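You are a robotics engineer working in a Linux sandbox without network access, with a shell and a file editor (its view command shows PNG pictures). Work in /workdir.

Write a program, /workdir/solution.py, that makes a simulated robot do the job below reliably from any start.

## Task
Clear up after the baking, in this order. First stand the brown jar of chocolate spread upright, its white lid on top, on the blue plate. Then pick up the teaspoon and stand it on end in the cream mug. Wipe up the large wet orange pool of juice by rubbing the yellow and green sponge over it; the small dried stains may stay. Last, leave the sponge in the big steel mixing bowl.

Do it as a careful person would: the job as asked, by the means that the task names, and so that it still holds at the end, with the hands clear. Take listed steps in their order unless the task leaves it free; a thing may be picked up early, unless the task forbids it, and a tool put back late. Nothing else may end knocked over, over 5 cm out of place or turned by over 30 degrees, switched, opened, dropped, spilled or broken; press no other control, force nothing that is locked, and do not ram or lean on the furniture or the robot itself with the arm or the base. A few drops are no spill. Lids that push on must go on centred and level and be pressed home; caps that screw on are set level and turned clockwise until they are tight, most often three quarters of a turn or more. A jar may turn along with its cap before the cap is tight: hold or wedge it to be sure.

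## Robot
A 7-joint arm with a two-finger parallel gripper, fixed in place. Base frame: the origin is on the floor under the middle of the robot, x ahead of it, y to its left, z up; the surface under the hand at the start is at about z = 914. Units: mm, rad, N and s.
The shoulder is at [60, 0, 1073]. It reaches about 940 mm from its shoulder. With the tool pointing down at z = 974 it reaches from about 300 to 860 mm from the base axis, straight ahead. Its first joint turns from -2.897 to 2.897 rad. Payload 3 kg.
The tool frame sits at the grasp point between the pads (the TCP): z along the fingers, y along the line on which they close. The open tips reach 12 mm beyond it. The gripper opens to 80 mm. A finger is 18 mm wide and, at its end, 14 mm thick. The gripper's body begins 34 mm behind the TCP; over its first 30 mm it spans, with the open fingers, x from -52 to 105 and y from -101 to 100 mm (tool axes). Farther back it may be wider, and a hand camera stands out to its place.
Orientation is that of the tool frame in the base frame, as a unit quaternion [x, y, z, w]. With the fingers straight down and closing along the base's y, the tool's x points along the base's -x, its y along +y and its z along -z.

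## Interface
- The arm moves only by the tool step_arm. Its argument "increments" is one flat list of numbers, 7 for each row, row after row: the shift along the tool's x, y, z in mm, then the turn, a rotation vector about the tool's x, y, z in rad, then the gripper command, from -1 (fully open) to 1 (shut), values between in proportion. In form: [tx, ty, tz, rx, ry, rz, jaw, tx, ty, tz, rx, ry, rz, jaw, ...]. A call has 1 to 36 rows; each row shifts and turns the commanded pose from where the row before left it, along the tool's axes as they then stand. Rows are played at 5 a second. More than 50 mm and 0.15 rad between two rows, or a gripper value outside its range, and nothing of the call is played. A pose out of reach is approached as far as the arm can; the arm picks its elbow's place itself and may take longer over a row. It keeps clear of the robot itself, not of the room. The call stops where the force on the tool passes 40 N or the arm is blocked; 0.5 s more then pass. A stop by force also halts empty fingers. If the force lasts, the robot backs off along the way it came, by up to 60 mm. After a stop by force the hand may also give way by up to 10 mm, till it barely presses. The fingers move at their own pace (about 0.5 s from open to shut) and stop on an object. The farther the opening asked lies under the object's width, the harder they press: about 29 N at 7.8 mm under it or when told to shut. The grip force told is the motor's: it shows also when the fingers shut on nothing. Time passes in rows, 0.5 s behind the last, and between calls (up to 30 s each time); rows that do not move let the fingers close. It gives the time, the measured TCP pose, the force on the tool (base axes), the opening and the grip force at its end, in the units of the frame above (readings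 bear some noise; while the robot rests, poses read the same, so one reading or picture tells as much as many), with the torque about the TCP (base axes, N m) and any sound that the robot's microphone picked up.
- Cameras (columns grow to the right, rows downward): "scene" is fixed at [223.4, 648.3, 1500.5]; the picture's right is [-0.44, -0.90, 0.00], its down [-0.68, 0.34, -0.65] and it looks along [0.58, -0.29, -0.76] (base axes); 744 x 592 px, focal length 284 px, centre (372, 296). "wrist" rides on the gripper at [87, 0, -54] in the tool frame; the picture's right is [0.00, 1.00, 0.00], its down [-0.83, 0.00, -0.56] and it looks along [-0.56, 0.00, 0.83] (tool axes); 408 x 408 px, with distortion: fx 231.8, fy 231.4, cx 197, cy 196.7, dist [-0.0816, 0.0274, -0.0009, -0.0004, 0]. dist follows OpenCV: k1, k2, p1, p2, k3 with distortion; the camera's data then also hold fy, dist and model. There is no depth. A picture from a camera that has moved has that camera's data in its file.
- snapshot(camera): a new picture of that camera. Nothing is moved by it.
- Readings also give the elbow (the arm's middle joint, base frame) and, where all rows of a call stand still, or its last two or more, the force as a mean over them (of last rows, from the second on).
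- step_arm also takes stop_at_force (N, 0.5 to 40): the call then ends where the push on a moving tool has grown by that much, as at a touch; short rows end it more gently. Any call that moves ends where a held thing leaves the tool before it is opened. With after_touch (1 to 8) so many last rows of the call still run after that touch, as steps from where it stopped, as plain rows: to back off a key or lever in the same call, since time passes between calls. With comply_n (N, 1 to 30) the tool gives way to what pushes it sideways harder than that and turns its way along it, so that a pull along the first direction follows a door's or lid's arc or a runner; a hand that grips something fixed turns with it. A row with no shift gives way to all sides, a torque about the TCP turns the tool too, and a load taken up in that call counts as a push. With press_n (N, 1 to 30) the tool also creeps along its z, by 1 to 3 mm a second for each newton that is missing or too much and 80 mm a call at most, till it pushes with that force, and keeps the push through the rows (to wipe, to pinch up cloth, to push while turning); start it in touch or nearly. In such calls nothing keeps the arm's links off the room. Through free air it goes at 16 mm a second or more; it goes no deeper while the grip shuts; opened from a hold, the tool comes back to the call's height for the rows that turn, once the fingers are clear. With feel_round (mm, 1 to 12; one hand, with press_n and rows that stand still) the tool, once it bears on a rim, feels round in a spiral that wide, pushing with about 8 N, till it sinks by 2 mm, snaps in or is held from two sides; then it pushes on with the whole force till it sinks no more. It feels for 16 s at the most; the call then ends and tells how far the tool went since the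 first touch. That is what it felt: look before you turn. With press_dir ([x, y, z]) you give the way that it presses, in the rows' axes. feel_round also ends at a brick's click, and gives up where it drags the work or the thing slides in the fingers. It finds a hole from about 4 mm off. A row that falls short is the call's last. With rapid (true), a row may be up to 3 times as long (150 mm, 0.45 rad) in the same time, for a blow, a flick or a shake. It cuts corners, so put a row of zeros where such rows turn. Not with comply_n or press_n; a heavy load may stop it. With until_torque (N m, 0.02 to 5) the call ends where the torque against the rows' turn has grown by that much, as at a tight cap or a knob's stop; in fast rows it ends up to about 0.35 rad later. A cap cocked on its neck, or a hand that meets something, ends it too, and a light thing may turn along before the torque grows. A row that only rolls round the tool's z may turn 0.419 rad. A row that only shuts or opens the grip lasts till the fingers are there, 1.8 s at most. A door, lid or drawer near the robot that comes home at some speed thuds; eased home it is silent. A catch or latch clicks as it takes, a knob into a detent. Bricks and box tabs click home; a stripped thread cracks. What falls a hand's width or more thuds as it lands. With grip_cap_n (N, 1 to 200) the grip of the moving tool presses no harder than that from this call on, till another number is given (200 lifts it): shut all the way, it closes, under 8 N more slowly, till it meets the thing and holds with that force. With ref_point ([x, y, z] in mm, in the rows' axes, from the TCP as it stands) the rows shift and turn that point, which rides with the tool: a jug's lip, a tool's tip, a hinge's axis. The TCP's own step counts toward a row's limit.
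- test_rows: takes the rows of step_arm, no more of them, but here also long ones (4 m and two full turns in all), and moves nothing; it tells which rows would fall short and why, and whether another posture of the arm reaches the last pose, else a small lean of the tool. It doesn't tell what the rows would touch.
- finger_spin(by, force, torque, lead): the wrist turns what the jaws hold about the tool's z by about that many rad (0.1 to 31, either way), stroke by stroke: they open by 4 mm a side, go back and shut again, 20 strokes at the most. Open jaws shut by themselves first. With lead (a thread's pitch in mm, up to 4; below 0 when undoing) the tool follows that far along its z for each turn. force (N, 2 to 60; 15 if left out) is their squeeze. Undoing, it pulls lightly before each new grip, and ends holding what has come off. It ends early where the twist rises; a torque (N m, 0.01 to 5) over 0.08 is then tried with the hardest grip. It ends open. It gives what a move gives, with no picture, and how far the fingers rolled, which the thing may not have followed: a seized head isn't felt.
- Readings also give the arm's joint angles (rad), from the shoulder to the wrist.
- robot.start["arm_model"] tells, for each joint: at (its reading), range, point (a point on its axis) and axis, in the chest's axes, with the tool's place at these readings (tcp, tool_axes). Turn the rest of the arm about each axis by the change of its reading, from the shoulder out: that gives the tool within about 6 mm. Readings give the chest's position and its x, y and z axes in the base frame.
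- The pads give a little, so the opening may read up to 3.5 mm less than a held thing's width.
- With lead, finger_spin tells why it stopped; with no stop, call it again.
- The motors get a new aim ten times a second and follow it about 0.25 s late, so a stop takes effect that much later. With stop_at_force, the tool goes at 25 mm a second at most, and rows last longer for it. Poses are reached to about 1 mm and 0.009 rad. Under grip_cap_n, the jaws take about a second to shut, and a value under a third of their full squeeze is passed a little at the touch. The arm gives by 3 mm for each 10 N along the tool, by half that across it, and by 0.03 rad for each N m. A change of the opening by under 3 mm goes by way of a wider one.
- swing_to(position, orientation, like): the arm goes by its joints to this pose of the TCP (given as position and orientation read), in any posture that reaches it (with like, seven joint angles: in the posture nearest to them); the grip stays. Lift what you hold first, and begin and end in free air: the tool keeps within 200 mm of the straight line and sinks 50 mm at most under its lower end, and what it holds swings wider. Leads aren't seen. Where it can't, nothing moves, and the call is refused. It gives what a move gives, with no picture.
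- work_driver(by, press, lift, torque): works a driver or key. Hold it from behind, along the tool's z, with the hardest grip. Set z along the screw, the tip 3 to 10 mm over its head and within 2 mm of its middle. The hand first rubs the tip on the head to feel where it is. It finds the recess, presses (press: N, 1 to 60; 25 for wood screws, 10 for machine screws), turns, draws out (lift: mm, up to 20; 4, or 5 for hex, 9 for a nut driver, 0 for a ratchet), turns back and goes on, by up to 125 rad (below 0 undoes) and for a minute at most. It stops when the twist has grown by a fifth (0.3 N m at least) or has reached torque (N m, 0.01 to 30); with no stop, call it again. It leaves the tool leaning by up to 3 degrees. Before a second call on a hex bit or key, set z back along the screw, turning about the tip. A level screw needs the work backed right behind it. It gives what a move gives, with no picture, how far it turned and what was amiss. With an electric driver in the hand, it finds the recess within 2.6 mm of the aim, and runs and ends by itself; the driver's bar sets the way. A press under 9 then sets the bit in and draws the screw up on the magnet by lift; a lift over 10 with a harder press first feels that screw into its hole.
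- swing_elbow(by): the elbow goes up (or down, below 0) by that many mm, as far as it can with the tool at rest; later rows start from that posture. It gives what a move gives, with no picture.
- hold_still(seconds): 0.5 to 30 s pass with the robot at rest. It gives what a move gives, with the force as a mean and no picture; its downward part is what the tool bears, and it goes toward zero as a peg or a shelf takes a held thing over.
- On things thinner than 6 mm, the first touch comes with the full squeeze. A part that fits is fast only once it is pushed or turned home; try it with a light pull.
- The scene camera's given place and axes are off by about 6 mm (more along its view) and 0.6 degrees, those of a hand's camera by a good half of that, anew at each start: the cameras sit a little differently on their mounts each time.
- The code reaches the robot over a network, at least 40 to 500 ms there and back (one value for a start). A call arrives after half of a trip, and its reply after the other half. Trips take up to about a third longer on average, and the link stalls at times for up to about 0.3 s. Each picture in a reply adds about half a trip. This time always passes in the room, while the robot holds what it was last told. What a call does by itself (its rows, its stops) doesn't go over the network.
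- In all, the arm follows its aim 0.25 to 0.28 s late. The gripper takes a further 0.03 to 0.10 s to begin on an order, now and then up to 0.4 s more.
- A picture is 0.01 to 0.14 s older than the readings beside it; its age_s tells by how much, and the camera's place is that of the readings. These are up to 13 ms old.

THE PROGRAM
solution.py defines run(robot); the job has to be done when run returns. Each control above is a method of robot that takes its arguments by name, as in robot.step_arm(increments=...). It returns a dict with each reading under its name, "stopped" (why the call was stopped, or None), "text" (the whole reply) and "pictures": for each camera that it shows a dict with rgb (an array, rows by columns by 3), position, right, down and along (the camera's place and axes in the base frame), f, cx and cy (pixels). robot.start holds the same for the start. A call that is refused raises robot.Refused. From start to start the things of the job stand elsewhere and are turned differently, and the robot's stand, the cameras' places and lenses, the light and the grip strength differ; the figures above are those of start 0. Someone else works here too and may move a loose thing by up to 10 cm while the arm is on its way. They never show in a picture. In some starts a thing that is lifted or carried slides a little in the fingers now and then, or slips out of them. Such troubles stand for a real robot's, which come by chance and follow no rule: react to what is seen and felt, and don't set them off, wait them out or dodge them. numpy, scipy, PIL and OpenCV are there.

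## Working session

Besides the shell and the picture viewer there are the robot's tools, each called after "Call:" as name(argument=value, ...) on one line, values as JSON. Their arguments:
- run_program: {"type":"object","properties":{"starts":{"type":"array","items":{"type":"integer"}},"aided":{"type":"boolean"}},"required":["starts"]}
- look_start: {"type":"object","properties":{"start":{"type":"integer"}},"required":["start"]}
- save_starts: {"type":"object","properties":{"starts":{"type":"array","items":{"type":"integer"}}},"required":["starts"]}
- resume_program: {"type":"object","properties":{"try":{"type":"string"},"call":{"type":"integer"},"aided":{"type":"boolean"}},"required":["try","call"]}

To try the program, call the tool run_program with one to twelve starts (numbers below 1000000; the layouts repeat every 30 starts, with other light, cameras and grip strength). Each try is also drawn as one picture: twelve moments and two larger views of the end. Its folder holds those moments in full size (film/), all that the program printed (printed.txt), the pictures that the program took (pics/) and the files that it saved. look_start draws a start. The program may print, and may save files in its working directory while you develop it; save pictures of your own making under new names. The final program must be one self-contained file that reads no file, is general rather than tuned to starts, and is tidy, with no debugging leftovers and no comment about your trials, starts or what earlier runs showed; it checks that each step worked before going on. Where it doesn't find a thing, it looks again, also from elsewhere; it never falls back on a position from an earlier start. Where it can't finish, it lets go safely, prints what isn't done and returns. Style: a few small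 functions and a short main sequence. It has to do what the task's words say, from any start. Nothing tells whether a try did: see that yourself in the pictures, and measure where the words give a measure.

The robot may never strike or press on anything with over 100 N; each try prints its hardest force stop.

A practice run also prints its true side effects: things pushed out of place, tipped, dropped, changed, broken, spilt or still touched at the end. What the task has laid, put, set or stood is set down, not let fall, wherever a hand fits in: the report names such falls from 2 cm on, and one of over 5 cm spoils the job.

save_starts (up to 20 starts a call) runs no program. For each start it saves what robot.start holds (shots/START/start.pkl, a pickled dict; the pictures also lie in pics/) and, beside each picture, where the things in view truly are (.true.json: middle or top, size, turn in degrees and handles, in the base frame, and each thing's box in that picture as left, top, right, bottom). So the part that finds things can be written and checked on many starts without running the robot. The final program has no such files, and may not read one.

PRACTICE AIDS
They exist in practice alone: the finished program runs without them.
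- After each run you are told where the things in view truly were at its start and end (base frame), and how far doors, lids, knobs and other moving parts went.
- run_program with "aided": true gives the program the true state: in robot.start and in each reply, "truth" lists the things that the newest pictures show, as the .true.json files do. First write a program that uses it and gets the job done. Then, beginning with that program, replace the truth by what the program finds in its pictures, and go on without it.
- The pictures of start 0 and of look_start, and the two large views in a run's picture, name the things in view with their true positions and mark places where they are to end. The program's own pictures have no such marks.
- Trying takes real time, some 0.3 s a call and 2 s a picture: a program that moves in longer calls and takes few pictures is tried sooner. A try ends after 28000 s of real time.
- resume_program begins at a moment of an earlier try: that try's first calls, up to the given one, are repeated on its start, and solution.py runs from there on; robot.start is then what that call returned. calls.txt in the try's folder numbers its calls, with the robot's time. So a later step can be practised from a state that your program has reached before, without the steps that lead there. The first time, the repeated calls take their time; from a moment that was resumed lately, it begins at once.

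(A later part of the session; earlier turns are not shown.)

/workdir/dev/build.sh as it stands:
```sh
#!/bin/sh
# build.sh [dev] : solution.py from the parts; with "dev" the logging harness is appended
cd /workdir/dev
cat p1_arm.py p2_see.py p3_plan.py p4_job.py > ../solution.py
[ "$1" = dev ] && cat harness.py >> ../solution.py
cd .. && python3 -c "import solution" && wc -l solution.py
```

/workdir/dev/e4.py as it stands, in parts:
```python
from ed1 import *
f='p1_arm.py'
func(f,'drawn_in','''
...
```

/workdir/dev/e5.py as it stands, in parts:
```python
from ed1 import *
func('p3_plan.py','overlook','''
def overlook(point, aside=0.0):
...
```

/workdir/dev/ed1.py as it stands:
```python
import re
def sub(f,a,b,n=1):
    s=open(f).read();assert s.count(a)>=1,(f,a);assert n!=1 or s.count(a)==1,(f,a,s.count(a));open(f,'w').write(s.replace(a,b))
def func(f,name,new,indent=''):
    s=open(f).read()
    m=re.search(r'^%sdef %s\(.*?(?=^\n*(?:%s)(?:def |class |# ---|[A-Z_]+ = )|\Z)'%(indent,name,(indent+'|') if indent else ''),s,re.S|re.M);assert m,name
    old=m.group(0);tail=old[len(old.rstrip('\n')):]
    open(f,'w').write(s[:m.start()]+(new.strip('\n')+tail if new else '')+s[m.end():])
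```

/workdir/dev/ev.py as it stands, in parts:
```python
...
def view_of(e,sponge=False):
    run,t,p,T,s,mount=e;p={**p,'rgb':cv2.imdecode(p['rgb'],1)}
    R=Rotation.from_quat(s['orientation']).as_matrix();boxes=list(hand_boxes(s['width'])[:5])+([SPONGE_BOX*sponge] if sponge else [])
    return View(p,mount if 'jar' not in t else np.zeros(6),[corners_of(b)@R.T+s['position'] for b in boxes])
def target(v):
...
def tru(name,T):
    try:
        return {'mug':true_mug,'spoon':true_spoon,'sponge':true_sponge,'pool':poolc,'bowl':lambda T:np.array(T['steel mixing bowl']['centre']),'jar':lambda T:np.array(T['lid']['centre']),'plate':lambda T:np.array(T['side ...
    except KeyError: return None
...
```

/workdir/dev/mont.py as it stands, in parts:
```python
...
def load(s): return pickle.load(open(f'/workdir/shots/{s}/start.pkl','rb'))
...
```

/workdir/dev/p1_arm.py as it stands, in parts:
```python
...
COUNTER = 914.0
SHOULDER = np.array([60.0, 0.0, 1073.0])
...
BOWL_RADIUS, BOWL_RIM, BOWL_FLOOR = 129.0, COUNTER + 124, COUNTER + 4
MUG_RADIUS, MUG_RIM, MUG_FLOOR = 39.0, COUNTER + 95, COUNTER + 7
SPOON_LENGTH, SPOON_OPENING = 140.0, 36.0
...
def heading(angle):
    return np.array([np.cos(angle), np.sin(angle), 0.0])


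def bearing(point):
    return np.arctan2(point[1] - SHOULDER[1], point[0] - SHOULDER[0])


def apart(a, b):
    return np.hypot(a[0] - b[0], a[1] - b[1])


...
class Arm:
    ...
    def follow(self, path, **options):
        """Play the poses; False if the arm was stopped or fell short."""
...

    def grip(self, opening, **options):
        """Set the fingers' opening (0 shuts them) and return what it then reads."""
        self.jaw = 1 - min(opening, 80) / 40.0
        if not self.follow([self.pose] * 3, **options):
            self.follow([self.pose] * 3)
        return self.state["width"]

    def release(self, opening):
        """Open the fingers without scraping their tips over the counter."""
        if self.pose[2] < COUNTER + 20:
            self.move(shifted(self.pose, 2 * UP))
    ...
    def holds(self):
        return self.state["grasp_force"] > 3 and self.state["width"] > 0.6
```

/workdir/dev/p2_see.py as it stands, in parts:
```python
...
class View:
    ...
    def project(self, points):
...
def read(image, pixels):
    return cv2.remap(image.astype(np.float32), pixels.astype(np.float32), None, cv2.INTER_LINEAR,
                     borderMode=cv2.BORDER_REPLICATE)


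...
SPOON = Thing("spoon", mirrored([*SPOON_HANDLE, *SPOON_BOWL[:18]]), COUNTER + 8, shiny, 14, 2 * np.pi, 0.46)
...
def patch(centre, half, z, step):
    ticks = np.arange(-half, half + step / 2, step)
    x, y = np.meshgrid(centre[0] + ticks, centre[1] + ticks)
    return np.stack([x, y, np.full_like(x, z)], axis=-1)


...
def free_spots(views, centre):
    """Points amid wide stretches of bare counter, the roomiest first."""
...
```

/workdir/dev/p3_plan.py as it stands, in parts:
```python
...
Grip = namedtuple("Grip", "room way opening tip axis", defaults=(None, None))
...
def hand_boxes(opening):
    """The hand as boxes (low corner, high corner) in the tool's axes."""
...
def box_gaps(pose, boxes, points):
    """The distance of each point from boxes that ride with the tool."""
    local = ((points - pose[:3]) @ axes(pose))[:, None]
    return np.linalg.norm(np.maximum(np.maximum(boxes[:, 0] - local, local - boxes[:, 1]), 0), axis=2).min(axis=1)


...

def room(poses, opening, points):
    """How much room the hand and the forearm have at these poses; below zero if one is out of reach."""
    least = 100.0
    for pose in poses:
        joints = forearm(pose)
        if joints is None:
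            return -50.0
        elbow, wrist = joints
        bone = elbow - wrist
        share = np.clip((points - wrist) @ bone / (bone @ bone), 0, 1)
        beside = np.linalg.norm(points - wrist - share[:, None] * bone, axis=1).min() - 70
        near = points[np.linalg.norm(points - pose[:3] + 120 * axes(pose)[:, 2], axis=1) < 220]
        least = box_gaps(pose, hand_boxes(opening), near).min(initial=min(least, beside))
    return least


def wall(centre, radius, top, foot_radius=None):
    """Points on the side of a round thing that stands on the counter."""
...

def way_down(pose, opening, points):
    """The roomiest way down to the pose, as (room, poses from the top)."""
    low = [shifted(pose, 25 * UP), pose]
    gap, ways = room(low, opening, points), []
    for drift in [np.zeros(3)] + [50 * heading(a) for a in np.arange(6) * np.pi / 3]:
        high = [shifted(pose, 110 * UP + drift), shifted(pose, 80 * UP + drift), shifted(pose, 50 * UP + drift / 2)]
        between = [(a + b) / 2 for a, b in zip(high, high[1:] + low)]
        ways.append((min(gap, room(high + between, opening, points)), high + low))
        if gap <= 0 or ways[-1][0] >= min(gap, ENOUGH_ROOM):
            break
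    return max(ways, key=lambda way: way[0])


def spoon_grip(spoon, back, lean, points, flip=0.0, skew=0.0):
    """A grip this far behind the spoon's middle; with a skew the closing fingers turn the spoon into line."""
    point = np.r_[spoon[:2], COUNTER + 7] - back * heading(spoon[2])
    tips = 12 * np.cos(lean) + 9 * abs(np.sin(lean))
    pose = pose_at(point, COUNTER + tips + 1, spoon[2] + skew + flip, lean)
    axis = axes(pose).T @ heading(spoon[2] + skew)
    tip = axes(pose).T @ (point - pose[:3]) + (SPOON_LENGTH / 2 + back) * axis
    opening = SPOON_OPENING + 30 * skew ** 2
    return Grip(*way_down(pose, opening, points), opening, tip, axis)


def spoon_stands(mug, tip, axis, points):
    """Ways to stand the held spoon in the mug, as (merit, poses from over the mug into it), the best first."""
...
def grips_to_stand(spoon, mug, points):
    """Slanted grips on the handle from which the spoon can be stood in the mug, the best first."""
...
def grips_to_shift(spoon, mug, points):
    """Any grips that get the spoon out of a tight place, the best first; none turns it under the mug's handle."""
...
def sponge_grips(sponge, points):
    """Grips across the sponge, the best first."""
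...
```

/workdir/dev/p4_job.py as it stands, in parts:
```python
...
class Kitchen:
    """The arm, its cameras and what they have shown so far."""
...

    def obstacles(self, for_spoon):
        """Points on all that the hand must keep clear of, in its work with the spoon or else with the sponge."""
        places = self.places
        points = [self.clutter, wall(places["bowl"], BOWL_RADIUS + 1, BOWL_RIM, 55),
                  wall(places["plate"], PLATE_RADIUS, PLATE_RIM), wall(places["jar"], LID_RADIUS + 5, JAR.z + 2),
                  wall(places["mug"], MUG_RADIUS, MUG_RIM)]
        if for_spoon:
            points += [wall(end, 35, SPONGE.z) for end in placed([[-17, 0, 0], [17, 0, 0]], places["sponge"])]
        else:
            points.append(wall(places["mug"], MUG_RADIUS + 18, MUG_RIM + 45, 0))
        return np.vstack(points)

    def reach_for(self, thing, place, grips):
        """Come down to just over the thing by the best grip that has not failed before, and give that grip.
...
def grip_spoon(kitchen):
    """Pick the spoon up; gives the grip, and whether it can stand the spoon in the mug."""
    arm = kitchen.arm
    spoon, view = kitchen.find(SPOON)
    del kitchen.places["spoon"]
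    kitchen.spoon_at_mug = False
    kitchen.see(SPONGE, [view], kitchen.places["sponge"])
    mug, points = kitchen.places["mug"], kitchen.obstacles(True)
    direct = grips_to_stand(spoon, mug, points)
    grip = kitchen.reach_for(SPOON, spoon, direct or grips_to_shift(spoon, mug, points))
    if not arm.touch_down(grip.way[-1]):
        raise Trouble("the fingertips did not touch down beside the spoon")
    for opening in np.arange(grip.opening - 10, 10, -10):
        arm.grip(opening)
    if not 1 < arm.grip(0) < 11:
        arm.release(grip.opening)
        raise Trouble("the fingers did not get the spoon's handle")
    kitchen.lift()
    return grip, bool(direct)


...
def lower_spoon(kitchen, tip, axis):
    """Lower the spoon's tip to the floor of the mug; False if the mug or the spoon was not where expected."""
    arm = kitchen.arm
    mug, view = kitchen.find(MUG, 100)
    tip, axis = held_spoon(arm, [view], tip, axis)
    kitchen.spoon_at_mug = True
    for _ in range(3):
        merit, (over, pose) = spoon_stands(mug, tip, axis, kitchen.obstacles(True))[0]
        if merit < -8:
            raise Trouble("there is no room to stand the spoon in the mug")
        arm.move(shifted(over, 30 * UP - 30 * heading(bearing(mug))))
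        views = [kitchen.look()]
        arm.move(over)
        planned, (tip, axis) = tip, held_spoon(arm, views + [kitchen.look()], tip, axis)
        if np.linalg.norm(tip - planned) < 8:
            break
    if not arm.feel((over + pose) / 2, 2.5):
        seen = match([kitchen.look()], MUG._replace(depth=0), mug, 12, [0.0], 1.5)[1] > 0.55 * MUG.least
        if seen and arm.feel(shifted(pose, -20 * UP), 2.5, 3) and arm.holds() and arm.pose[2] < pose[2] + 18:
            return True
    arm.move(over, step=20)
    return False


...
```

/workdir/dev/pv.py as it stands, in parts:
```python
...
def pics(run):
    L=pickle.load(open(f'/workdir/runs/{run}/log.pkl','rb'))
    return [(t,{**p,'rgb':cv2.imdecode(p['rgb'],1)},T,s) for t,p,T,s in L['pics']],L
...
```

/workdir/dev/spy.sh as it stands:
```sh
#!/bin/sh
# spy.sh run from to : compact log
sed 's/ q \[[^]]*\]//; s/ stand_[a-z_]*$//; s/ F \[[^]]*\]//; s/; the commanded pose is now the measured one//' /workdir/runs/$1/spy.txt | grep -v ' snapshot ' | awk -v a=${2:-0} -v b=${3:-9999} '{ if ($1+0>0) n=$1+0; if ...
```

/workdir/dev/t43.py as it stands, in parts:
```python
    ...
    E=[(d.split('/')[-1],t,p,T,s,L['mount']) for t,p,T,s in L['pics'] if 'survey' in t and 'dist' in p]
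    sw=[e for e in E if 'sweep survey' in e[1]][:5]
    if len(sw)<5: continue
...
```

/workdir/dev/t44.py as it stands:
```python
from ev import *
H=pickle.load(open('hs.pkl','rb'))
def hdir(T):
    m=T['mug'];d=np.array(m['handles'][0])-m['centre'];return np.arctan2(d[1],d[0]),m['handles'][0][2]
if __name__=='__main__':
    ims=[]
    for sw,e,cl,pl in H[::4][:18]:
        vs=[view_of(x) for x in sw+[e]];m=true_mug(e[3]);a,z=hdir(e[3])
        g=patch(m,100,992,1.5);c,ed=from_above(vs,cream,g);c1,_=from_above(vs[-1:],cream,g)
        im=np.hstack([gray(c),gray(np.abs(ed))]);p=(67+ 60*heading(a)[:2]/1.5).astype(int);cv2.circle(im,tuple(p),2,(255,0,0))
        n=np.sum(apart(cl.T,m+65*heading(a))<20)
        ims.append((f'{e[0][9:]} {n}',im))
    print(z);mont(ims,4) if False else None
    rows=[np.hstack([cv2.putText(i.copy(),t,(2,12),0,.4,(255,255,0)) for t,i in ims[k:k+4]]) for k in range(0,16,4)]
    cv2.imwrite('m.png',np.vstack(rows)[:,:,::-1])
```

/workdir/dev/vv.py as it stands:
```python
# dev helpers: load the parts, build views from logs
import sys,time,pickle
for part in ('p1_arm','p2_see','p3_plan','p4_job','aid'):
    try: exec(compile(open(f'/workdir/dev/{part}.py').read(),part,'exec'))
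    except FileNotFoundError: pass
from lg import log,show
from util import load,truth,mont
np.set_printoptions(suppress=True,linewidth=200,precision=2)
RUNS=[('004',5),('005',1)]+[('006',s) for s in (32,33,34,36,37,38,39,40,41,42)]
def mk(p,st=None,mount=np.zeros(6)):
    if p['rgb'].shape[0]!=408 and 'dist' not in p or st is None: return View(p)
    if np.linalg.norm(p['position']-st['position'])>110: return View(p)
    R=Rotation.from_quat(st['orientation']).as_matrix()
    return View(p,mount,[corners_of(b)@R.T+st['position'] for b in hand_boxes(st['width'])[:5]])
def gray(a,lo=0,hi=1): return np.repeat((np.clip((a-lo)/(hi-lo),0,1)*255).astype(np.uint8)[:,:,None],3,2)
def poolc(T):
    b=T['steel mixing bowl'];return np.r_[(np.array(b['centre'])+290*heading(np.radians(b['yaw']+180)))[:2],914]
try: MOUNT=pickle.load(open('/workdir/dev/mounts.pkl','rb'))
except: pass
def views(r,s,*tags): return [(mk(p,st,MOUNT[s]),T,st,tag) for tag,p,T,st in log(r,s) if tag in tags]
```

```bash
cd /workdir && sh dev/spy.sh 024_start321 105 114 | cut -c1-120; sh dev/spy.sh 023_start275 91 96 | cut -c1-120; sh dev/spy.sh 024_start326 121 126 | cut -c1-120; grep "^109 " runs/024_start325/spy.txt | cut -c100-400; grep -n "holds()" dev/p*.py | cut -c1-150
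```

```text
105 step_ 188.1 [361, 514, 936] w 79.8 0.1 @ feel hold_sponge wipe_pool
106 step_ 189.5 [361, 514, 936] w 57.9 3.5 @ grip hold_sponge wipe_pool
107 step_ 191.4 [360, 512, 1047] w 40.7 7.2 @ move back_out lift hold_sponge wipe_pool
108 step_ 193.9 [320, 440, 1200] w 33.9 9.8 @ move travel rub wipe_pool
109 swing 198.0 [318, 440, 1199] w 33.6 9.5 @ swing travel rub wipe_pool
110 step_ 201.3 [245, 287, 1005] w 33.6 9.5 @ move travel rub wipe_pool
111 step_ 204.3 [248, 287, 948] w 33.6 9.7 @ feel rub wipe_pool
112 step_ 206.5 [246, 287, 935] w 33.5 10.0 TOUCH @ feel rub wipe_pool
113 step_ 213.2 [175, 332, 932] w 33.6 10.2 @ rub wipe_pool
114 step_ 214.7 [176, 330, 990] w 33.6 9.1 @ move rub wipe_pool
91 step_ 130.2 [459, 432, 936] w 74.6 0.0 @ feel hold_sponge wipe_pool
92 step_ 131.4 [459, 432, 936] w 60.4 2.0 @ grip hold_sponge wipe_pool
93 step_ 133.2 [460, 432, 1046] w 44.1 6.1 @ move back_out lift hold_sponge wipe_pool
94 step_ 137.9 [208, 324, 1005] w 41.8 6.7 @ move travel rub wipe_pool
95 step_ 140.7 [210, 324, 948] w 41.8 6.8 @ feel rub wipe_pool
96 step_ 142.7 [209, 324, 934] w 41.7 6.7 TOUCH @ feel rub wipe_pool
121 step_ 208.6 [363, 488, 936] w 79.9 0.0 @ feel hold_sponge wipe_pool
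122 step_ 210.0 [363, 489, 936] w 65.6 0.0 @ grip hold_sponge wipe_pool
123 step_ 211.9 [364, 489, 1046] w 48.1 5.4 @ move back_out lift hold_sponge wipe_pool
124 step_ 216.5 [316, 288, 1003] w 35.1 9.1 @ move travel rub wipe_pool
125 step_ 219.5 [317, 289, 950] w 35.1 8.7 @ feel rub wipe_pool
126 step_ 221.6 [317, 289, 935] w 35.1 9.0 TOUCH @ feel rub wipe_pool
1.6] stopped in row 2: the force on the tool passed its limit at 40 N (the readings are from after the stop); the c @ grip grip_spoon stand_spoon_in_mug
dev/p4_job.py:140:        if arm.holds():
dev/p4_job.py:200:    if not arm.feel(jar_pose(spot, standing - 10), 4, 3) or not arm.holds():
dev/p4_job.py:273:        if seen and arm.feel(shifted(pose, -20 * UP), 2.5, 3) and arm.holds() and arm.pose[2] < pose[2] + 18:
dev/p4_job.py:322:    if arm.holds():
dev/p4_job.py:336:    if not arm.holds():
```

```bash
cd /workdir/dev && cat > e6.py <<'E'
from ed1 import *
func('p1_arm.py','grip','''
    def grip(self, opening, **options):
        """Set the fingers' opening (0 shuts them) and return what it reads once they have come to rest."""
        self.jaw = 1 - min(opening, 80) / 40.0
        for _ in range(4):
            marks = np.array([opening, self.state["width"]])
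            if self.follow([self.pose] * 3, **options) and np.abs(marks - self.state["width"]).min() < 2:
                break
        return self.state["width"]
''','    ')
sub('p1_arm.py','self.state["grasp_force"] > 3 and','self.state["grasp_force"] > 1 and')
sub('p1_arm.py','MUG_RADIUS, MUG_RIM, MUG_FLOOR = 39.0, COUNTER + 95, COUNTER + 7','MUG_RADIUS, MUG_HANDLE, MUG_RIM, MUG_FLOOR = 39.0, 69.0, COUNTER + 95, COUNTER + 7')
sub('p3_plan.py','''def room(poses, opening, points):
    """How much room the hand and the forearm have at these poses; below zero if one is out of reach."""
    least = 100.0
''','''def room(poses, opening, points, held=()):
    """How much room the forearm, the hand and boxes that it holds have at these poses; below 0 if out of reach."""
    least, boxes = 100.0, np.array([*hand_boxes(opening), *held])
''')
sub('p3_plan.py','''axis=1) < 220]
        least = box_gaps(pose, hand_boxes(opening), near)''','''axis=1) < 240]
        least = box_gaps(pose, boxes, near)''')
sub('p3_plan.py','''def way_down(pose, opening, points):
    """The roomiest way down to the pose, as (room, poses from the top)."""''','''def way_down(pose, opening, points, held=()):
    """The roomiest way down to the pose and back up with what is then held, as (room, poses from the top)."""''')
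sub('p3_plan.py','room(high + between, opening, points)','room(high + between, opening, points, held)')
sub('p3_plan.py','''    return Grip(*way_down(pose, opening, points), opening, tip, axis)''','''    scoop = [[tip - length * axis] * 2 for length in (0, 20, 40)]
    return Grip(*way_down(pose, opening, points, scoop), opening, tip, axis)''')
sub('p4_job.py','''    def obstacles(self, for_spoon):
        """Points on all that the hand must keep clear of, in its work with the spoon or else with the sponge."""''','''    def obstacles(self, for_spoon, handle=MUG_HANDLE):
        """Points on all that the hand must keep clear of, in its work with the spoon or else with the sponge.

        The mug's handle is taken to stand out to every side, this far from the mug's middle.
        """''')
sub('p4_job.py','''                  wall(places["mug"], MUG_RADIUS, MUG_RIM)]''','''                  wall(places["mug"], MUG_RADIUS, MUG_RIM), wall(places["mug"], handle, MUG_RIM - 15)[:]]'''.replace('[:]',''))
sub('p4_job.py','''    grip = kitchen.reach_for(SPOON, spoon, direct or grips_to_shift(spoon, mug, points))
''','''    grips = direct or grips_to_shift(spoon, mug, points)
    grip = kitchen.reach_for(SPOON, spoon, grips or grips_to_shift(spoon, mug, kitchen.obstacles(True, MUG_RADIUS)))
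''')
sub('p4_job.py','''    if not 1 < arm.grip(0) < 11:
''','''    if not 1 < arm.grip(0) < 11 or arm.state["grasp_force"] < 10:
''')
sub('p4_job.py','''spoon_stands(mug, tip, axis, kitchen.obstacles(True))[0]''','''spoon_stands(mug, tip, axis, kitchen.obstacles(True, MUG_RADIUS))[0]''')
E
python3 e6.py && cat > t46.py <<'E'
from t44 import *
class K: pass
seen=set()
for sw,e,cl,pl in H:
    lay=int(e[0].split('start')[1])%30
    if cl is None or lay in seen or len(pl)<5: continue
    seen.add(lay)
    T=e[3];k=K();k.clutter=cl;k.places=dict(pl);k.places['sponge']=tru('sponge',T)
    sp=tru('spoon',T);m=pl['mug'];Q=Kitchen.obstacles(k,True)
    b=grips_to_stand(sp,m,Q);d=None if b else grips_to_shift(sp,m,Q)
    f=lambda g:'-' if g is None else (f'{len(g)}/{g[0].room:.0f}' if g else '0')
    s1,s2=(sponge_grips(k.places['sponge'],Kitchen.obstacles(k,False,h)) for h in (39,69))
    print(lay,f(b),f(d),'sp',f(s1),f(s2),end=' | ')
E
time python3 t46.py
```

```text
23 0 13/17 sp 12/14 12/14 | 29 0 70/15 sp 12/29 12/29 | 0 3/19 - sp 8/6 8/6 | 1 0 24/20 sp 12/18 12/8 | 2 0 30/37 sp 12/37 12/37 | 3 0 22/18 sp 0 0 | 4 0 36/19 sp 0 0 | 5 6/52 - sp 8/15 6/15 | 6 0 5/19 sp 0 0 | 7 0 27/13 sp 0 0 | 8 5/22 - sp 4/1 2/1 | 9 0 16/14 sp 6/7 6/7 | 10 0 24/5 sp 0 0 | 11 0 81/15 sp 12/20 12/20 | 12 0 27/16 sp 12/77 12/77 | 13 0 2/12 sp 12/20 12/20 | 14 0 29/29 sp 12/23 12/23 | 15 0 42/19 sp 12/25 12/19 | 16 0 26/22 sp 12/29 12/29 | 17 1/14 - sp 0 0 | 18 0 20/23 sp 12/14 12/14 | 19 0 50/20 sp 12/8 12/8 | 20 0 30/41 sp 12/18 12/18 | 21 6/38 - sp 0 0 | 22 0 22/15 sp 0 0 | 24 0 19/39 sp 12/38 12/38 | 25 0 28/15 sp 12/30 12/30 | 26 0 19/16 sp 0 0 | 27 0 15/11 sp 12/20 12/20 | 28 0 39/14 sp 0 0 | 
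real	0m45.448s
user	0m44.356s
sys	0m0.535s
```

```bash
cd /workdir && sh dev/build.sh dev
```

```text
1219 solution.py
```

Call:
run_program(starts=[325,329,331,332,333,334,335,336,337,338,339,340], aided=true)

```text
start 325: the program ran to its end; ended at 707 s after 367 calls; force stops 0; side effects: top sponge was laid on the spill, not wiped over it; picture: runs/025_start325/film.png
truly, at the start (base frame, mm): choc spread jar middle [470.0, -270.0, 973.0], turned -90.0 degrees; side plate middle [440.0, -736.0, 924.0], turned 65.0 degrees; teaspoon middle [619.0, -91.0, 921.0], turned -162.0 degrees; mug middle [870.0, -127.0, 961.0], turned -82.0 degrees; sponge middle [627.0, 50.0, 930.0]; steel mixing bowl middle [470.0, -270.0, 976.0], turned -90.0 degrees; lid middle [470.0, -270.0, 1021.0], turned -90.0 degrees
truly, at the end (base frame, mm): choc spread jar middle [440.0, -735.0, 975.0], turned -119.0 degrees; side plate middle [440.0, -736.0, 924.0], turned 65.0 degrees; teaspoon middle [623.0, -95.0, 921.0], turned -154.0 degrees; mug middle [870.0, -127.0, 961.0], turned -82.0 degrees; sponge middle [627.0, 50.0, 930.0]; steel mixing bowl middle [470.0, -270.0, 976.0], turned -90.0 degrees; side plate middle [710.0, -310.0, 924.0], turned -90.0 degrees; coffee pod middle [615.0, 205.0, 936.0], turned -90.0 degrees; coffee pod middle [690.0, 205.0, 936.0], turned -50.0 degrees; tumbler middle [950.0, 30.0, 960.0], turned -90.0 degrees; utensil drawer middle [526.0, 115.0, 759.0], slid to 0.0 (shut 0.0, open 380.0); degreaser bottle middle [1015.0, -120.0, 1028.0], turned -90.0 degrees; can lid middle [680.0, 290.0, 1024.0], turned -90.0 degrees; food can middle [680.0, 290.0, 968.0], turned -90.0 degrees; degreaser spray head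 middle [1024.0, -120.0, 1054.0], turned -90.0 degrees; noodle bowl middle [950.0, -320.0, 956.0], turned -90.0 degrees
truly, parts that move: coffee drawer slides from 0 (shut) to 380 (open) mm: 0 at the start, 0 to 0 on the way, 0 at the end; utensil drawer slides from 0 (shut) to 380 (open) mm: 0 at the start, 0 to 0 on the way, 0 at the end; degreaser trigger turns from 0 (shut) to 22 (open) degrees: -0 at the start, -0 to -0 on the way, -0 at the end
stand_spoon_in_mug: there is no free place on the counter
stand_spoon_in_mug: there is no free place on the counter
stand_spoon_in_mug: there is no free place on the counter
stand_spoon_in_mug: there is no free place on the counter
stand_spoon_in_mug: there is no free place on the counter
stand_spoon_in_mug: there is no free place on the counter
stand_spoon_in_mug: there is no free place on the counter
stand_spoon_in_mug: there is no free place on the counter
stand_spoon_in_mug: there is no free place on the counter
stand_spoon_in_mug: there is no free place on the counter
Not done: stand spoon in mug, wipe pool, leave sponge in bowl
t 706.5 calls 367

start 329: the program ran to its end; ended at 337 s after 200 calls; force stops 0; side effects: none; picture: runs/025_start329/film.png
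truly, at the start (base frame, mm): choc spread jar middle [453.0, 141.0, 973.0], turned -45.0 degrees; side plate middle [723.0, -180.0, 924.0], turned 153.0 degrees; teaspoon middle [304.0, 495.0, 921.0], turned -152.0 degrees; mug middle [523.0, 530.0, 961.0], turned -120.0 degrees; sponge middle [148.0, 512.0, 930.0]; steel mixing bowl middle [453.0, 141.0, 976.0], turned -45.0 degrees; lid middle [453.0, 141.0, 1021.0], turned -45.0 degrees
truly, at the end (base frame, mm): choc spread jar middle [721.0, -180.0, 975.0], turned -80.0 degrees; side plate middle [723.0, -180.0, 924.0], turned 153.0 degrees; teaspoon middle [549.0, 559.0, 985.0], turned -131.0 degrees; mug middle [523.0, 530.0, 961.0], turned -120.0 degrees; sponge middle [452.0, 142.0, 934.0]; steel mixing bowl middle [453.0, 141.0, 976.0], turned -45.0 degrees; side plate middle [651.0, 283.0, 924.0], turned -45.0 degrees
truly, parts that move: coffee drawer slides from 0 (shut) to 380 (open) mm: 0 at the start, 0 to 0 on the way, 0 at the end; utensil drawer slides from 0 (shut) to 380 (open) mm: 0 at the start, 0 to 0 on the way, 0 at the end; degreaser trigger turns from 0 (shut) to 22 (open) degrees: -0 at the start, -0 to -0 on the way, -0 at the end
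stand_spoon_in_mug: the spoon is no longer under the hand
All done.
t 337.1 calls 200

start 331: the program ran to its end; ended at 408 s after 214 calls; force stops 0; side effects: none; picture: runs/025_start331/film.png
truly, at the start (base frame, mm): choc spread jar middle [488.0, 177.0, 973.0], turned -45.0 degrees; side plate middle [718.0, -66.0, 924.0], turned -52.0 degrees; teaspoon middle [422.0, 390.0, 921.0], turned -163.0 degrees; mug middle [549.0, 543.0, 961.0], turned 111.0 degrees; sponge middle [378.0, 566.0, 930.0]; steel mixing bowl middle [488.0, 177.0, 976.0], turned -45.0 degrees; lid middle [488.0, 177.0, 1021.0], turned -45.0 degrees
truly, at the end (base frame, mm): choc spread jar middle [716.0, -65.0, 975.0], turned -73.0 degrees; side plate middle [718.0, -66.0, 924.0], turned -52.0 degrees; teaspoon middle [573.0, 538.0, 984.0], turned -133.0 degrees; mug middle [549.0, 543.0, 961.0], turned 111.0 degrees; sponge middle [492.0, 179.0, 934.0]; steel mixing bowl middle [489.0, 176.0, 976.0], turned -46.0 degrees; lid middle [716.0, -65.0, 1024.0], turned -73.0 degrees; side plate middle [686.0, 318.0, 924.0], turned -45.0 degrees
truly, parts that move: coffee drawer slides from 0 (shut) to 380 (open) mm: 0 at the start, 0 to 0 on the way, 0 at the end; degreaser trigger turns from 0 (shut) to 22 (open) degrees: -0 at the start, -0 to -0 on the way, -0 at the end
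stand_spoon_in_mug: the spoon is no longer under the hand
stand_spoon_in_mug: the fingers did not get the spoon's handle
All done.
t 407.1 calls 214

start 332: the program ran to its end; ended at 327 s after 170 calls; force stops 0; side effects: none; picture: runs/025_start332/film.png
truly, at the start (base frame, mm): choc spread jar middle [420.0, -170.0, 973.0], turned -90.0 degrees; side plate middle [368.0, -502.0, 924.0], turned -118.0 degrees; teaspoon middle [564.0, 116.0, 921.0], turned 52.0 degrees; mug middle [855.0, -35.0, 961.0], turned 63.0 degrees; sponge middle [703.0, 95.0, 930.0]; steel mixing bowl middle [420.0, -170.0, 976.0], turned -90.0 degrees; lid middle [420.0, -170.0, 1021.0], turned -90.0 degrees
truly, at the end (base frame, mm): choc spread jar middle [368.0, -502.0, 975.0], turned -124.0 degrees; side plate middle [368.0, -502.0, 924.0], turned -118.0 degrees; teaspoon middle [865.0, -56.0, 983.0], turned 176.0 degrees; mug middle [855.0, -35.0, 961.0], turned 63.0 degrees; sponge middle [424.0, -172.0, 934.0]; steel mixing bowl middle [420.0, -170.0, 976.0], turned -90.0 degrees; side plate middle [660.0, -210.0, 924.0], turned -90.0 degrees; lid middle [368.0, -502.0, 1024.0], turned -124.0 degrees
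truly, parts that move: coffee drawer slides from 0 (shut) to 380 (open) mm: 0 at the start, 0 to 0 on the way, 0 at the end; degreaser trigger turns from 0 (shut) to 22 (open) degrees: -0 at the start, -0 to -0 on the way, -0 at the end
All done.
t 326.4 calls 170

start 333: the program ran to its end; ended at 363 s after 174 calls; force stops 0; side effects: none; picture: runs/025_start333/film.png
truly, at the start (base frame, mm): choc spread jar middle [520.0, -220.0, 973.0], turned -90.0 degrees; side plate middle [536.0, -468.0, 924.0], turned -177.0 degrees; teaspoon middle [679.0, 4.0, 921.0], turned -119.0 degrees; mug middle [921.0, -63.0, 961.0], turned 102.0 degrees; sponge middle [780.0, 60.0, 930.0]; steel mixing bowl middle [520.0, -220.0, 976.0], turned -90.0 degrees; lid middle [520.0, -220.0, 1021.0], turned -90.0 degrees
truly, at the end (base frame, mm): choc spread jar middle [539.0, -469.0, 975.0], turned -109.0 degrees; side plate middle [536.0, -468.0, 924.0], turned -177.0 degrees; teaspoon middle [948.0, -86.0, 986.0], turned 176.0 degrees; mug middle [921.0, -63.0, 961.0], turned 102.0 degrees; sponge middle [519.0, -219.0, 934.0]; steel mixing bowl middle [520.0, -220.0, 976.0], turned -90.0 degrees; lid middle [539.0, -469.0, 1024.0], turned -109.0 degrees; side plate middle [760.0, -260.0, 924.0], turned -90.0 degrees
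truly, parts that move: coffee drawer slides from 0 (shut) to 380 (open) mm: 0 at the start, 0 to 0 on the way, 0 at the end; degreaser trigger turns from 0 (shut) to 22 (open) degrees: -0 at the start, -0 to -0 on the way, -0 at the end
All done.
t 362.6 calls 174

start 334: the program ran to its end; ended at 580 s after 333 calls; force stops 0; side effects: none; picture: runs/025_start334/film.png
truly, at the start (base frame, mm): choc spread jar middle [488.0, 177.0, 973.0], turned -45.0 degrees; side plate middle [733.0, -84.0, 924.0], turned -38.0 degrees; teaspoon middle [567.0, 462.0, 921.0], turned 147.0 degrees; mug middle [699.0, 580.0, 961.0], turned 31.0 degrees; sponge middle [375.0, 585.0, 930.0]; steel mixing bowl middle [488.0, 177.0, 976.0], turned -45.0 degrees; lid middle [488.0, 177.0, 1021.0], turned -45.0 degrees
truly, at the end (base frame, mm): choc spread jar middle [734.0, -82.0, 975.0], turned -76.0 degrees; side plate middle [733.0, -84.0, 924.0], turned -38.0 degrees; teaspoon middle [701.0, 585.0, 985.0], turned -137.0 degrees; mug middle [699.0, 580.0, 961.0], turned 31.0 degrees; sponge middle [489.0, 179.0, 934.0]; steel mixing bowl middle [488.0, 177.0, 976.0], turned -45.0 degrees; side plate middle [686.0, 318.0, 924.0], turned -45.0 degrees; lid middle [734.0, -82.0, 1024.0], turned -76.0 degrees
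truly, parts that move: coffee drawer slides from 0 (shut) to 380 (open) mm: 0 at the start, 0 to 0 on the way, 0 at the end; degreaser trigger turns from 0 (shut) to 22 (open) degrees: -0 at the start, -0 to -0 on the way, -0 at the end; utensil drawer slides from 0 (shut) to 380 (open) mm: 0 at the start, 0 to 0 on the way, 0 at the end
stand_jar_on_plate: the arm stopped on its way (stopped in row 6: the held thing left the tool; the commanded pose is now the measured one)
stand_spoon_in_mug: the arm stopped on its way (stopped in row 7: the held thing left the tool; the commanded pose is now the measured one)
stand_spoon_in_mug: the arm stopped in a swing (the held thing left the tool; the commanded pose is now the measured one)
stand_spoon_in_mug: the arm stopped on its way (stopped in row 16: the held thing left the tool; the commanded pose is now the measured one)
stand_spoon_in_mug: the arm stopped on its way (stopped in row 1: the held thing left the tool; the commanded pose is now the measured one)
stand_spoon_in_mug: the hand met something on its way down with the spoon
All done.
t 579.9 calls 333

start 335: the program ran to its end; ended at 205 s after 119 calls; force stops 0; side effects: none; picture: runs/025_start335/film.png
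truly, at the start (base frame, mm): choc spread jar middle [417.0, 177.0, 973.0], turned -45.0 degrees; side plate middle [677.0, -113.0, 924.0], turned 164.0 degrees; teaspoon middle [286.0, 429.0, 921.0], turned -61.0 degrees; mug middle [567.0, 568.0, 961.0], turned 50.0 degrees; sponge middle [455.0, 421.0, 930.0]; steel mixing bowl middle [417.0, 177.0, 976.0], turned -45.0 degrees; lid middle [417.0, 177.0, 1021.0], turned -45.0 degrees
truly, at the end (base frame, mm): choc spread jar middle [681.0, -114.0, 975.0], turned -82.0 degrees; side plate middle [677.0, -113.0, 924.0], turned 163.0 degrees; teaspoon middle [577.0, 569.0, 987.0], turned -142.0 degrees; mug middle [567.0, 568.0, 961.0], turned 50.0 degrees; sponge middle [413.0, 173.0, 934.0]; steel mixing bowl middle [417.0, 177.0, 976.0], turned -45.0 degrees; side plate middle [615.0, 318.0, 924.0], turned -45.0 degrees; lid middle [681.0, -114.0, 1024.0], turned -82.0 degrees
truly, parts that move: degreaser trigger turns from 0 (shut) to 22 (open) degrees: -0 at the start, -0 to -0 on the way, -0 at the end
All done.
t 204.7 calls 119

start 336: the program ran to its end; ended at 280 s after 161 calls; force stops 0; side effects: none; picture: runs/025_start336/film.png
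truly, at the start (base frame, mm): choc spread jar middle [420.0, -270.0, 973.0], turned -90.0 degrees; side plate middle [387.0, -647.0, 924.0], turned -43.0 degrees; teaspoon middle [587.0, -15.0, 921.0], turned 174.0 degrees; mug middle [688.0, -121.0, 961.0], turned -81.0 degrees; sponge middle [725.0, 38.0, 930.0]; steel mixing bowl middle [420.0, -270.0, 976.0], turned -90.0 degrees; lid middle [420.0, -270.0, 1021.0], turned -90.0 degrees
truly, at the end (base frame, mm): choc spread jar middle [389.0, -650.0, 975.0], turned -116.0 degrees; side plate middle [387.0, -647.0, 924.0], turned -43.0 degrees; teaspoon middle [706.0, -107.0, 985.0], turned 175.0 degrees; mug middle [688.0, -121.0, 961.0], turned -81.0 degrees; sponge middle [421.0, -272.0, 934.0]; steel mixing bowl middle [420.0, -270.0, 976.0], turned -90.0 degrees; side plate middle [660.0, -310.0, 924.0], turned -90.0 degrees; lid middle [389.0, -650.0, 1024.0], turned -116.0 degrees
truly, parts that move: coffee drawer slides from 0 (shut) to 380 (open) mm: 0 at the start, 0 to 0 on the way, 0 at the end; degreaser trigger turns from 0 (shut) to 22 (open) degrees: -0 at the start, -0 to -0 on the way, -0 at the end; utensil drawer slides from 0 (shut) to 380 (open) mm: 0 at the start, 0 to 0 on the way, 0 at the end
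stand_spoon_in_mug: the hand met something on its way down with the spoon
All done.
t 279.4 calls 161

start 337: the program ran to its end; ended at 306 s after 164 calls; force stops 0; side effects: none; picture: runs/025_start337/film.png
truly, at the start (base frame, mm): choc spread jar middle [523.0, 141.0, 973.0], turned -45.0 degrees; side plate middle [717.0, -127.0, 924.0], turned -20.0 degrees; teaspoon middle [564.0, 605.0, 921.0], turned 97.0 degrees; mug middle [648.0, 481.0, 961.0], turned 38.0 degrees; sponge middle [393.0, 511.0, 930.0]; steel mixing bowl middle [523.0, 141.0, 976.0], turned -45.0 degrees; lid middle [523.0, 141.0, 1021.0], turned -45.0 degrees
truly, at the end (base frame, mm): choc spread jar middle [719.0, -128.0, 975.0], turned -73.0 degrees; side plate middle [717.0, -127.0, 924.0], turned -20.0 degrees; teaspoon middle [656.0, 476.0, 986.0], turned -160.0 degrees; mug middle [648.0, 481.0, 961.0], turned 38.0 degrees; sponge middle [521.0, 141.0, 934.0]; steel mixing bowl middle [523.0, 141.0, 976.0], turned -45.0 degrees; side plate middle [721.0, 283.0, 924.0], turned -45.0 degrees; lid middle [719.0, -128.0, 1024.0], turned -73.0 degrees
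truly, parts that move: coffee drawer slides from 0 (shut) to 380 (open) mm: 0 at the start, 0 to 0 on the way, 0 at the end; utensil drawer slides from 0 (shut) to 380 (open) mm: 0 at the start, 0 to 0 on the way, 0 at the end
All done.
t 305.6 calls 164

start 338: the program ran to its end; ended at 256 s after 133 calls; force stops 0; side effects: none; picture: runs/025_start338/film.png
truly, at the start (base frame, mm): choc spread jar middle [420.0, -170.0, 973.0], turned -90.0 degrees; side plate middle [407.0, -604.0, 924.0], turned -103.0 degrees; teaspoon middle [561.0, 118.0, 921.0], turned -54.0 degrees; mug middle [706.0, 6.0, 961.0], turned -168.0 degrees; sponge middle [689.0, 127.0, 930.0]; steel mixing bowl middle [420.0, -170.0, 976.0], turned -90.0 degrees; lid middle [420.0, -170.0, 1021.0], turned -90.0 degrees; coffee pod middle [565.0, 305.0, 936.0], turned -90.0 degrees; coffee pod middle [640.0, 305.0, 936.0], turned -50.0 degrees; can lid middle [630.0, 390.0, 1024.0], turned -90.0 degrees; side plate middle [660.0, -210.0, 924.0], turned -90.0 degrees; degreaser spray head middle [974.0, -20.0, 1054.0], turned -90.0 degrees
truly, at the end (base frame, mm): choc spread jar middle [409.0, -605.0, 975.0], turned -125.0 degrees; side plate middle [407.0, -604.0, 924.0], turned -103.0 degrees; teaspoon middle [746.0, 4.0, 986.0], turned 172.0 degrees; mug middle [706.0, 6.0, 961.0], turned -168.0 degrees; sponge middle [421.0, -172.0, 934.0]; steel mixing bowl middle [420.0, -170.0, 976.0], turned -90.0 degrees; side plate middle [660.0, -210.0, 924.0], turned -90.0 degrees
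truly, parts that move: degreaser trigger turns from 0 (shut) to 22 (open) degrees: -0 at the start, -0 to -0 on the way, -0 at the end
All done.
t 255.3 calls 133

start 339: the program ran to its end; ended at 474 s after 225 calls; force stops 0; side effects: none; picture: runs/025_start339/film.png
truly, at the start (base frame, mm): choc spread jar middle [523.0, 141.0, 973.0], turned -45.0 degrees; side plate middle [759.0, -134.0, 924.0], turned -8.0 degrees; teaspoon middle [503.0, 384.0, 921.0], turned 68.0 degrees; mug middle [549.0, 574.0, 961.0], turned -167.0 degrees; sponge middle [360.0, 525.0, 930.0]; steel mixing bowl middle [523.0, 141.0, 976.0], turned -45.0 degrees
truly, at the end (base frame, mm): choc spread jar middle [759.0, -130.0, 975.0], turned -73.0 degrees; side plate middle [759.0, -134.0, 924.0], turned -8.0 degrees; teaspoon middle [582.0, 593.0, 985.0], turned -128.0 degrees; mug middle [549.0, 574.0, 961.0], turned -167.0 degrees; sponge middle [523.0, 140.0, 934.0]; steel mixing bowl middle [523.0, 141.0, 976.0], turned -45.0 degrees; side plate middle [721.0, 283.0, 924.0], turned -45.0 degrees; lid middle [759.0, -130.0, 1024.0], turned -73.0 degrees
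truly, parts that move: coffee drawer slides from 0 (shut) to 380 (open) mm: 0 at the start, 0 to 0 on the way, 0 at the end; degreaser trigger turns from 0 (shut) to 22 (open) degrees: -0 at the start, -0 to -0 on the way, -0 at the end
stand_spoon_in_mug: the spoon is no longer under the hand
stand_spoon_in_mug: the arm stopped on its way (stopped in row 17: the held thing left the tool; the commanded pose is now the measured one)
All done.
t 472.8 calls 225

start 340: the program ran to its end; ended at 310 s after 181 calls; force stops 0; side effects: none; picture: runs/025_start340/film.png
truly, at the start (base frame, mm): choc spread jar middle [453.0, 212.0, 973.0], turned -45.0 degrees; side plate middle [665.0, -66.0, 924.0], turned -115.0 degrees; teaspoon middle [459.0, 524.0, 921.0], turned 153.0 degrees; mug middle [620.0, 605.0, 961.0], turned 93.0 degrees; sponge middle [276.0, 533.0, 930.0]; steel mixing bowl middle [453.0, 212.0, 976.0], turned -45.0 degrees; lid middle [453.0, 212.0, 1021.0], turned -45.0 degrees
truly, at the end (base frame, mm): choc spread jar middle [663.0, -66.0, 975.0], turned -80.0 degrees; side plate middle [665.0, -66.0, 924.0], turned -115.0 degrees; teaspoon middle [638.0, 601.0, 985.0], turned -136.0 degrees; mug middle [620.0, 605.0, 961.0], turned 93.0 degrees; sponge middle [455.0, 211.0, 934.0]; steel mixing bowl middle [453.0, 212.0, 976.0], turned -45.0 degrees; side plate middle [651.0, 354.0, 924.0], turned -45.0 degrees; lid middle [663.0, -66.0, 1024.0], turned -80.0 degrees
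truly, parts that move: coffee drawer slides from 0 (shut) to 380 (open) mm: 0 at the start, 0 to 0 on the way, 0 at the end; degreaser trigger turns from 0 (shut) to 22 (open) degrees: -0 at the start, -0 to -0 on the way, -0 at the end; utensil drawer slides from 0 (shut) to 380 (open) mm: 0 at the start, 0 to 0 on the way, 0 at the end
stand_spoon_in_mug: the arm stopped in a swing (the held thing left the tool; the commanded pose is now the measured one)
All done.
t 309.4 calls 181
```

```bash
cd /workdir; sh dev/spy.sh 025_start336 0 100 | grep -B22 -A6 TROUBLE | cut -c1-140; sh dev/spy.sh 025_start334 0 400 | grep -B18 -A5 "TROUBLE the hand met" | cut -c1-140
```

```text
   # grips_to_shift 7 (array([584.93, -14.89, 929.12,   3.03,  -0.3 ]), 20, 36.0)
48 step_ 67.3 [585, -16, 1213] w 35.6 0.1 @ grip reach_for grip_spoon
49 step_ 69.7 [585, -16, 1041] w 35.6 0.1 @ move travel reach_for grip_spoon
   # locate spoon n=1 [588.93 -16.39   3.06] score 0.66 err 2
51 step_ 72.0 [588, -17, 1009] w 35.6 0.0 @ feel reach_for grip_spoon
52 step_ 73.8 [589, -17, 978] w 35.6 0.0 @ feel reach_for grip_spoon
53 step_ 75.5 [588, -16, 955] w 35.6 0.1 @ feel reach_for grip_spoon
   # match spoon off [-3.  0.] score 0.44
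55 step_ 77.2 [590, -16, 932] w 35.6 0.1 @ feel touch_down grip_spoon
56 step_ 78.8 [588, -16, 928] w 35.6 0.2 TOUCH @ feel touch_down grip_spoon
57 step_ 80.0 [588, -16, 928] w 25.5 0.0 @ grip grip_spoon
58 step_ 81.2 [588, -16, 928] w 15.4 0.2 @ grip grip_spoon
59 step_ 82.5 [589, -16, 929] w 5.6 27.3 @ grip grip_spoon
60 step_ 83.7 [589, -16, 929] w 5.6 27.1 @ grip grip_spoon
61 step_ 85.7 [589, -17, 1038] w 5.6 26.7 @ move back_out lift grip_spoon
   # way_to_lay_spoon [494.93 103.61 929.12   1.78  -0.3 ]
62 step_ 88.7 [569, -17, 1200] w 5.6 26.9 @ move travel shift_spoon
63 swing 91.6 [570, -16, 1199] w 5.6 26.9 @ swing travel shift_spoon
64 step_ 94.7 [494, 103, 1041] w 5.6 26.9 @ move travel shift_spoon
65 step_ 96.5 [495, 103, 1008] w 5.6 26.8 @ feel shift_spoon
66 step_ 98.3 [495, 104, 978] w 5.6 27.0 @ feel shift_spoon
67 step_ 100.2 [495, 104, 954] w 0.1 20.8 stopped in row 5: the held thing left the tool @ feel shift_spoon
   # TROUBLE the hand met something on its way down with the spoon
68 step_ 101.4 [495, 104, 954] w 30.1 0.3 @ grip release let_go
69 step_ 103.0 [495, 104, 1038] w 30.1 0.0 @ move back_out let_go
70 step_ 105.1 [556, 117, 1201] w 30.1 0.0 @ move travel find grip_spoon
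71 swing 108.0 [556, 118, 1198] w 30.1 0.1 @ swing travel find grip_spoon
72 step_ 109.3 [497, 104, 1215] w 30.1 0.1 @ move travel find grip_spoon
   # locate spoon n=1 [495.93  96.61   1.8 ] score 0.79 err 1
226 step_ 368.1 [151, 599, 1008] w 36.1 0.1 @ feel reach_for grip_spoon
227 step_ 370.0 [150, 599, 976] w 36.1 0.1 @ feel reach_for grip_spoon
228 step_ 371.7 [150, 599, 953] w 36.1 0.0 @ feel reach_for grip_spoon
   # match spoon off [1.5 1.5] score 0.62
230 step_ 373.7 [151, 600, 931] w 36.1 0.1 @ feel touch_down grip_spoon
231 step_ 375.6 [151, 599, 927] w 36.1 0.0 TOUCH @ feel touch_down grip_spoon
232 step_ 376.9 [151, 599, 927] w 25.9 0.1 @ grip grip_spoon
233 step_ 378.4 [151, 599, 927] w 15.8 0.1 @ grip grip_spoon
234 step_ 379.9 [151, 599, 927] w 6.7 33.2 @ grip grip_spoon
235 step_ 381.2 [150, 598, 926] w 6.7 32.8 @ grip grip_spoon
236 step_ 383.3 [150, 599, 1036] w 6.7 33.5 @ move back_out lift grip_spoon
   # way_to_lay_spoon [160.92 521.35 927.     6.07   0.  ]
237 step_ 386.4 [137, 506, 1200] w 1.8 32.9 @ move travel shift_spoon
238 swing 389.9 [136, 504, 1199] w 1.8 33.5 @ swing travel shift_spoon
239 step_ 392.1 [162, 521, 1035] w 1.8 32.7 @ move travel shift_spoon
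240 step_ 394.0 [161, 521, 1008] w 1.8 32.8 @ feel shift_spoon
241 step_ 396.0 [161, 522, 977] w 0.2 25.8 @ feel shift_spoon
242 step_ 396.8 [161, 522, 977] w 0.2 25.7 stopped in row 1: the held thing left the tool @ feel shift_spoon
   # TROUBLE the hand met something on its way down with the spoon
243 step_ 398.3 [160, 522, 977] w 30.1 0.0 @ grip release let_go
244 step_ 399.8 [160, 522, 1037] w 30.1 0.1 @ move back_out let_go
245 step_ 401.7 [156, 500, 1197] w 30.1 0.1 @ move travel find grip_spoon
246 swing 404.7 [158, 501, 1199] w 30.1 0.1 @ swing travel find grip_spoon
247 step_ 405.8 [187, 515, 1213] w 30.1 0.1 @ move travel find grip_spoon
```

```bash
cd /workdir/dev && cat > t47.py <<'E'
from ev import *
def survey_views(run):
    L=pickle.load(open(f'/workdir/runs/{run}/log.pkl','rb'))
    E=[(run,t,p,T,s,L['mount']) for t,p,T,s in L['pics'] if 'sweep survey' in t][:5]
    vs=[view_of(e) for e in E];o=bearing(np.array(E[2][4]['position']));return L,vs,SHOULDER+640*heading(o),E[-1][3]
class K: pass
def draw(run):
    L,vs,c,T=survey_views(run);g=patch(c,440,COUNTER,2.0)
    im=np.median([read(v.picture['rgb'],v.project(g))*1.0 for v in vs],axis=0).astype(np.uint8)
    k=K();k.clutter=L['clutter'];k.places=L['places'];P=Kitchen.obstacles(k,True)
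    px=lambda p:tuple(((np.array(p[:2])-g[0,0,:2])/2).astype(int).tolist())
    for p in P[P[:,2]<COUNTER+30]: cv2.circle(im,px(p),0,(255,0,0))
    F=free_spots(vs,c);F2=[s for s in F if apart(P.T,s).min()>80]
    for s in F: cv2.circle(im,px(s),2,(0,0,255))
    for s in F2[:30]: cv2.circle(im,px(s),2,(0,200,0),-1)
    return cv2.putText(np.ascontiguousarray(im[::-1]),f'{run} {len(F)} {len(F2)}',(5,15),0,.5,(255,0,255))
if __name__=='__main__':
    cv2.imwrite('m.png',np.hstack([draw(r) for r in sys.argv[1:]])[:,:,::-1])
E
python3 t47.py 025_start325 025_start336 025_start334
```

```text
(no output)
```

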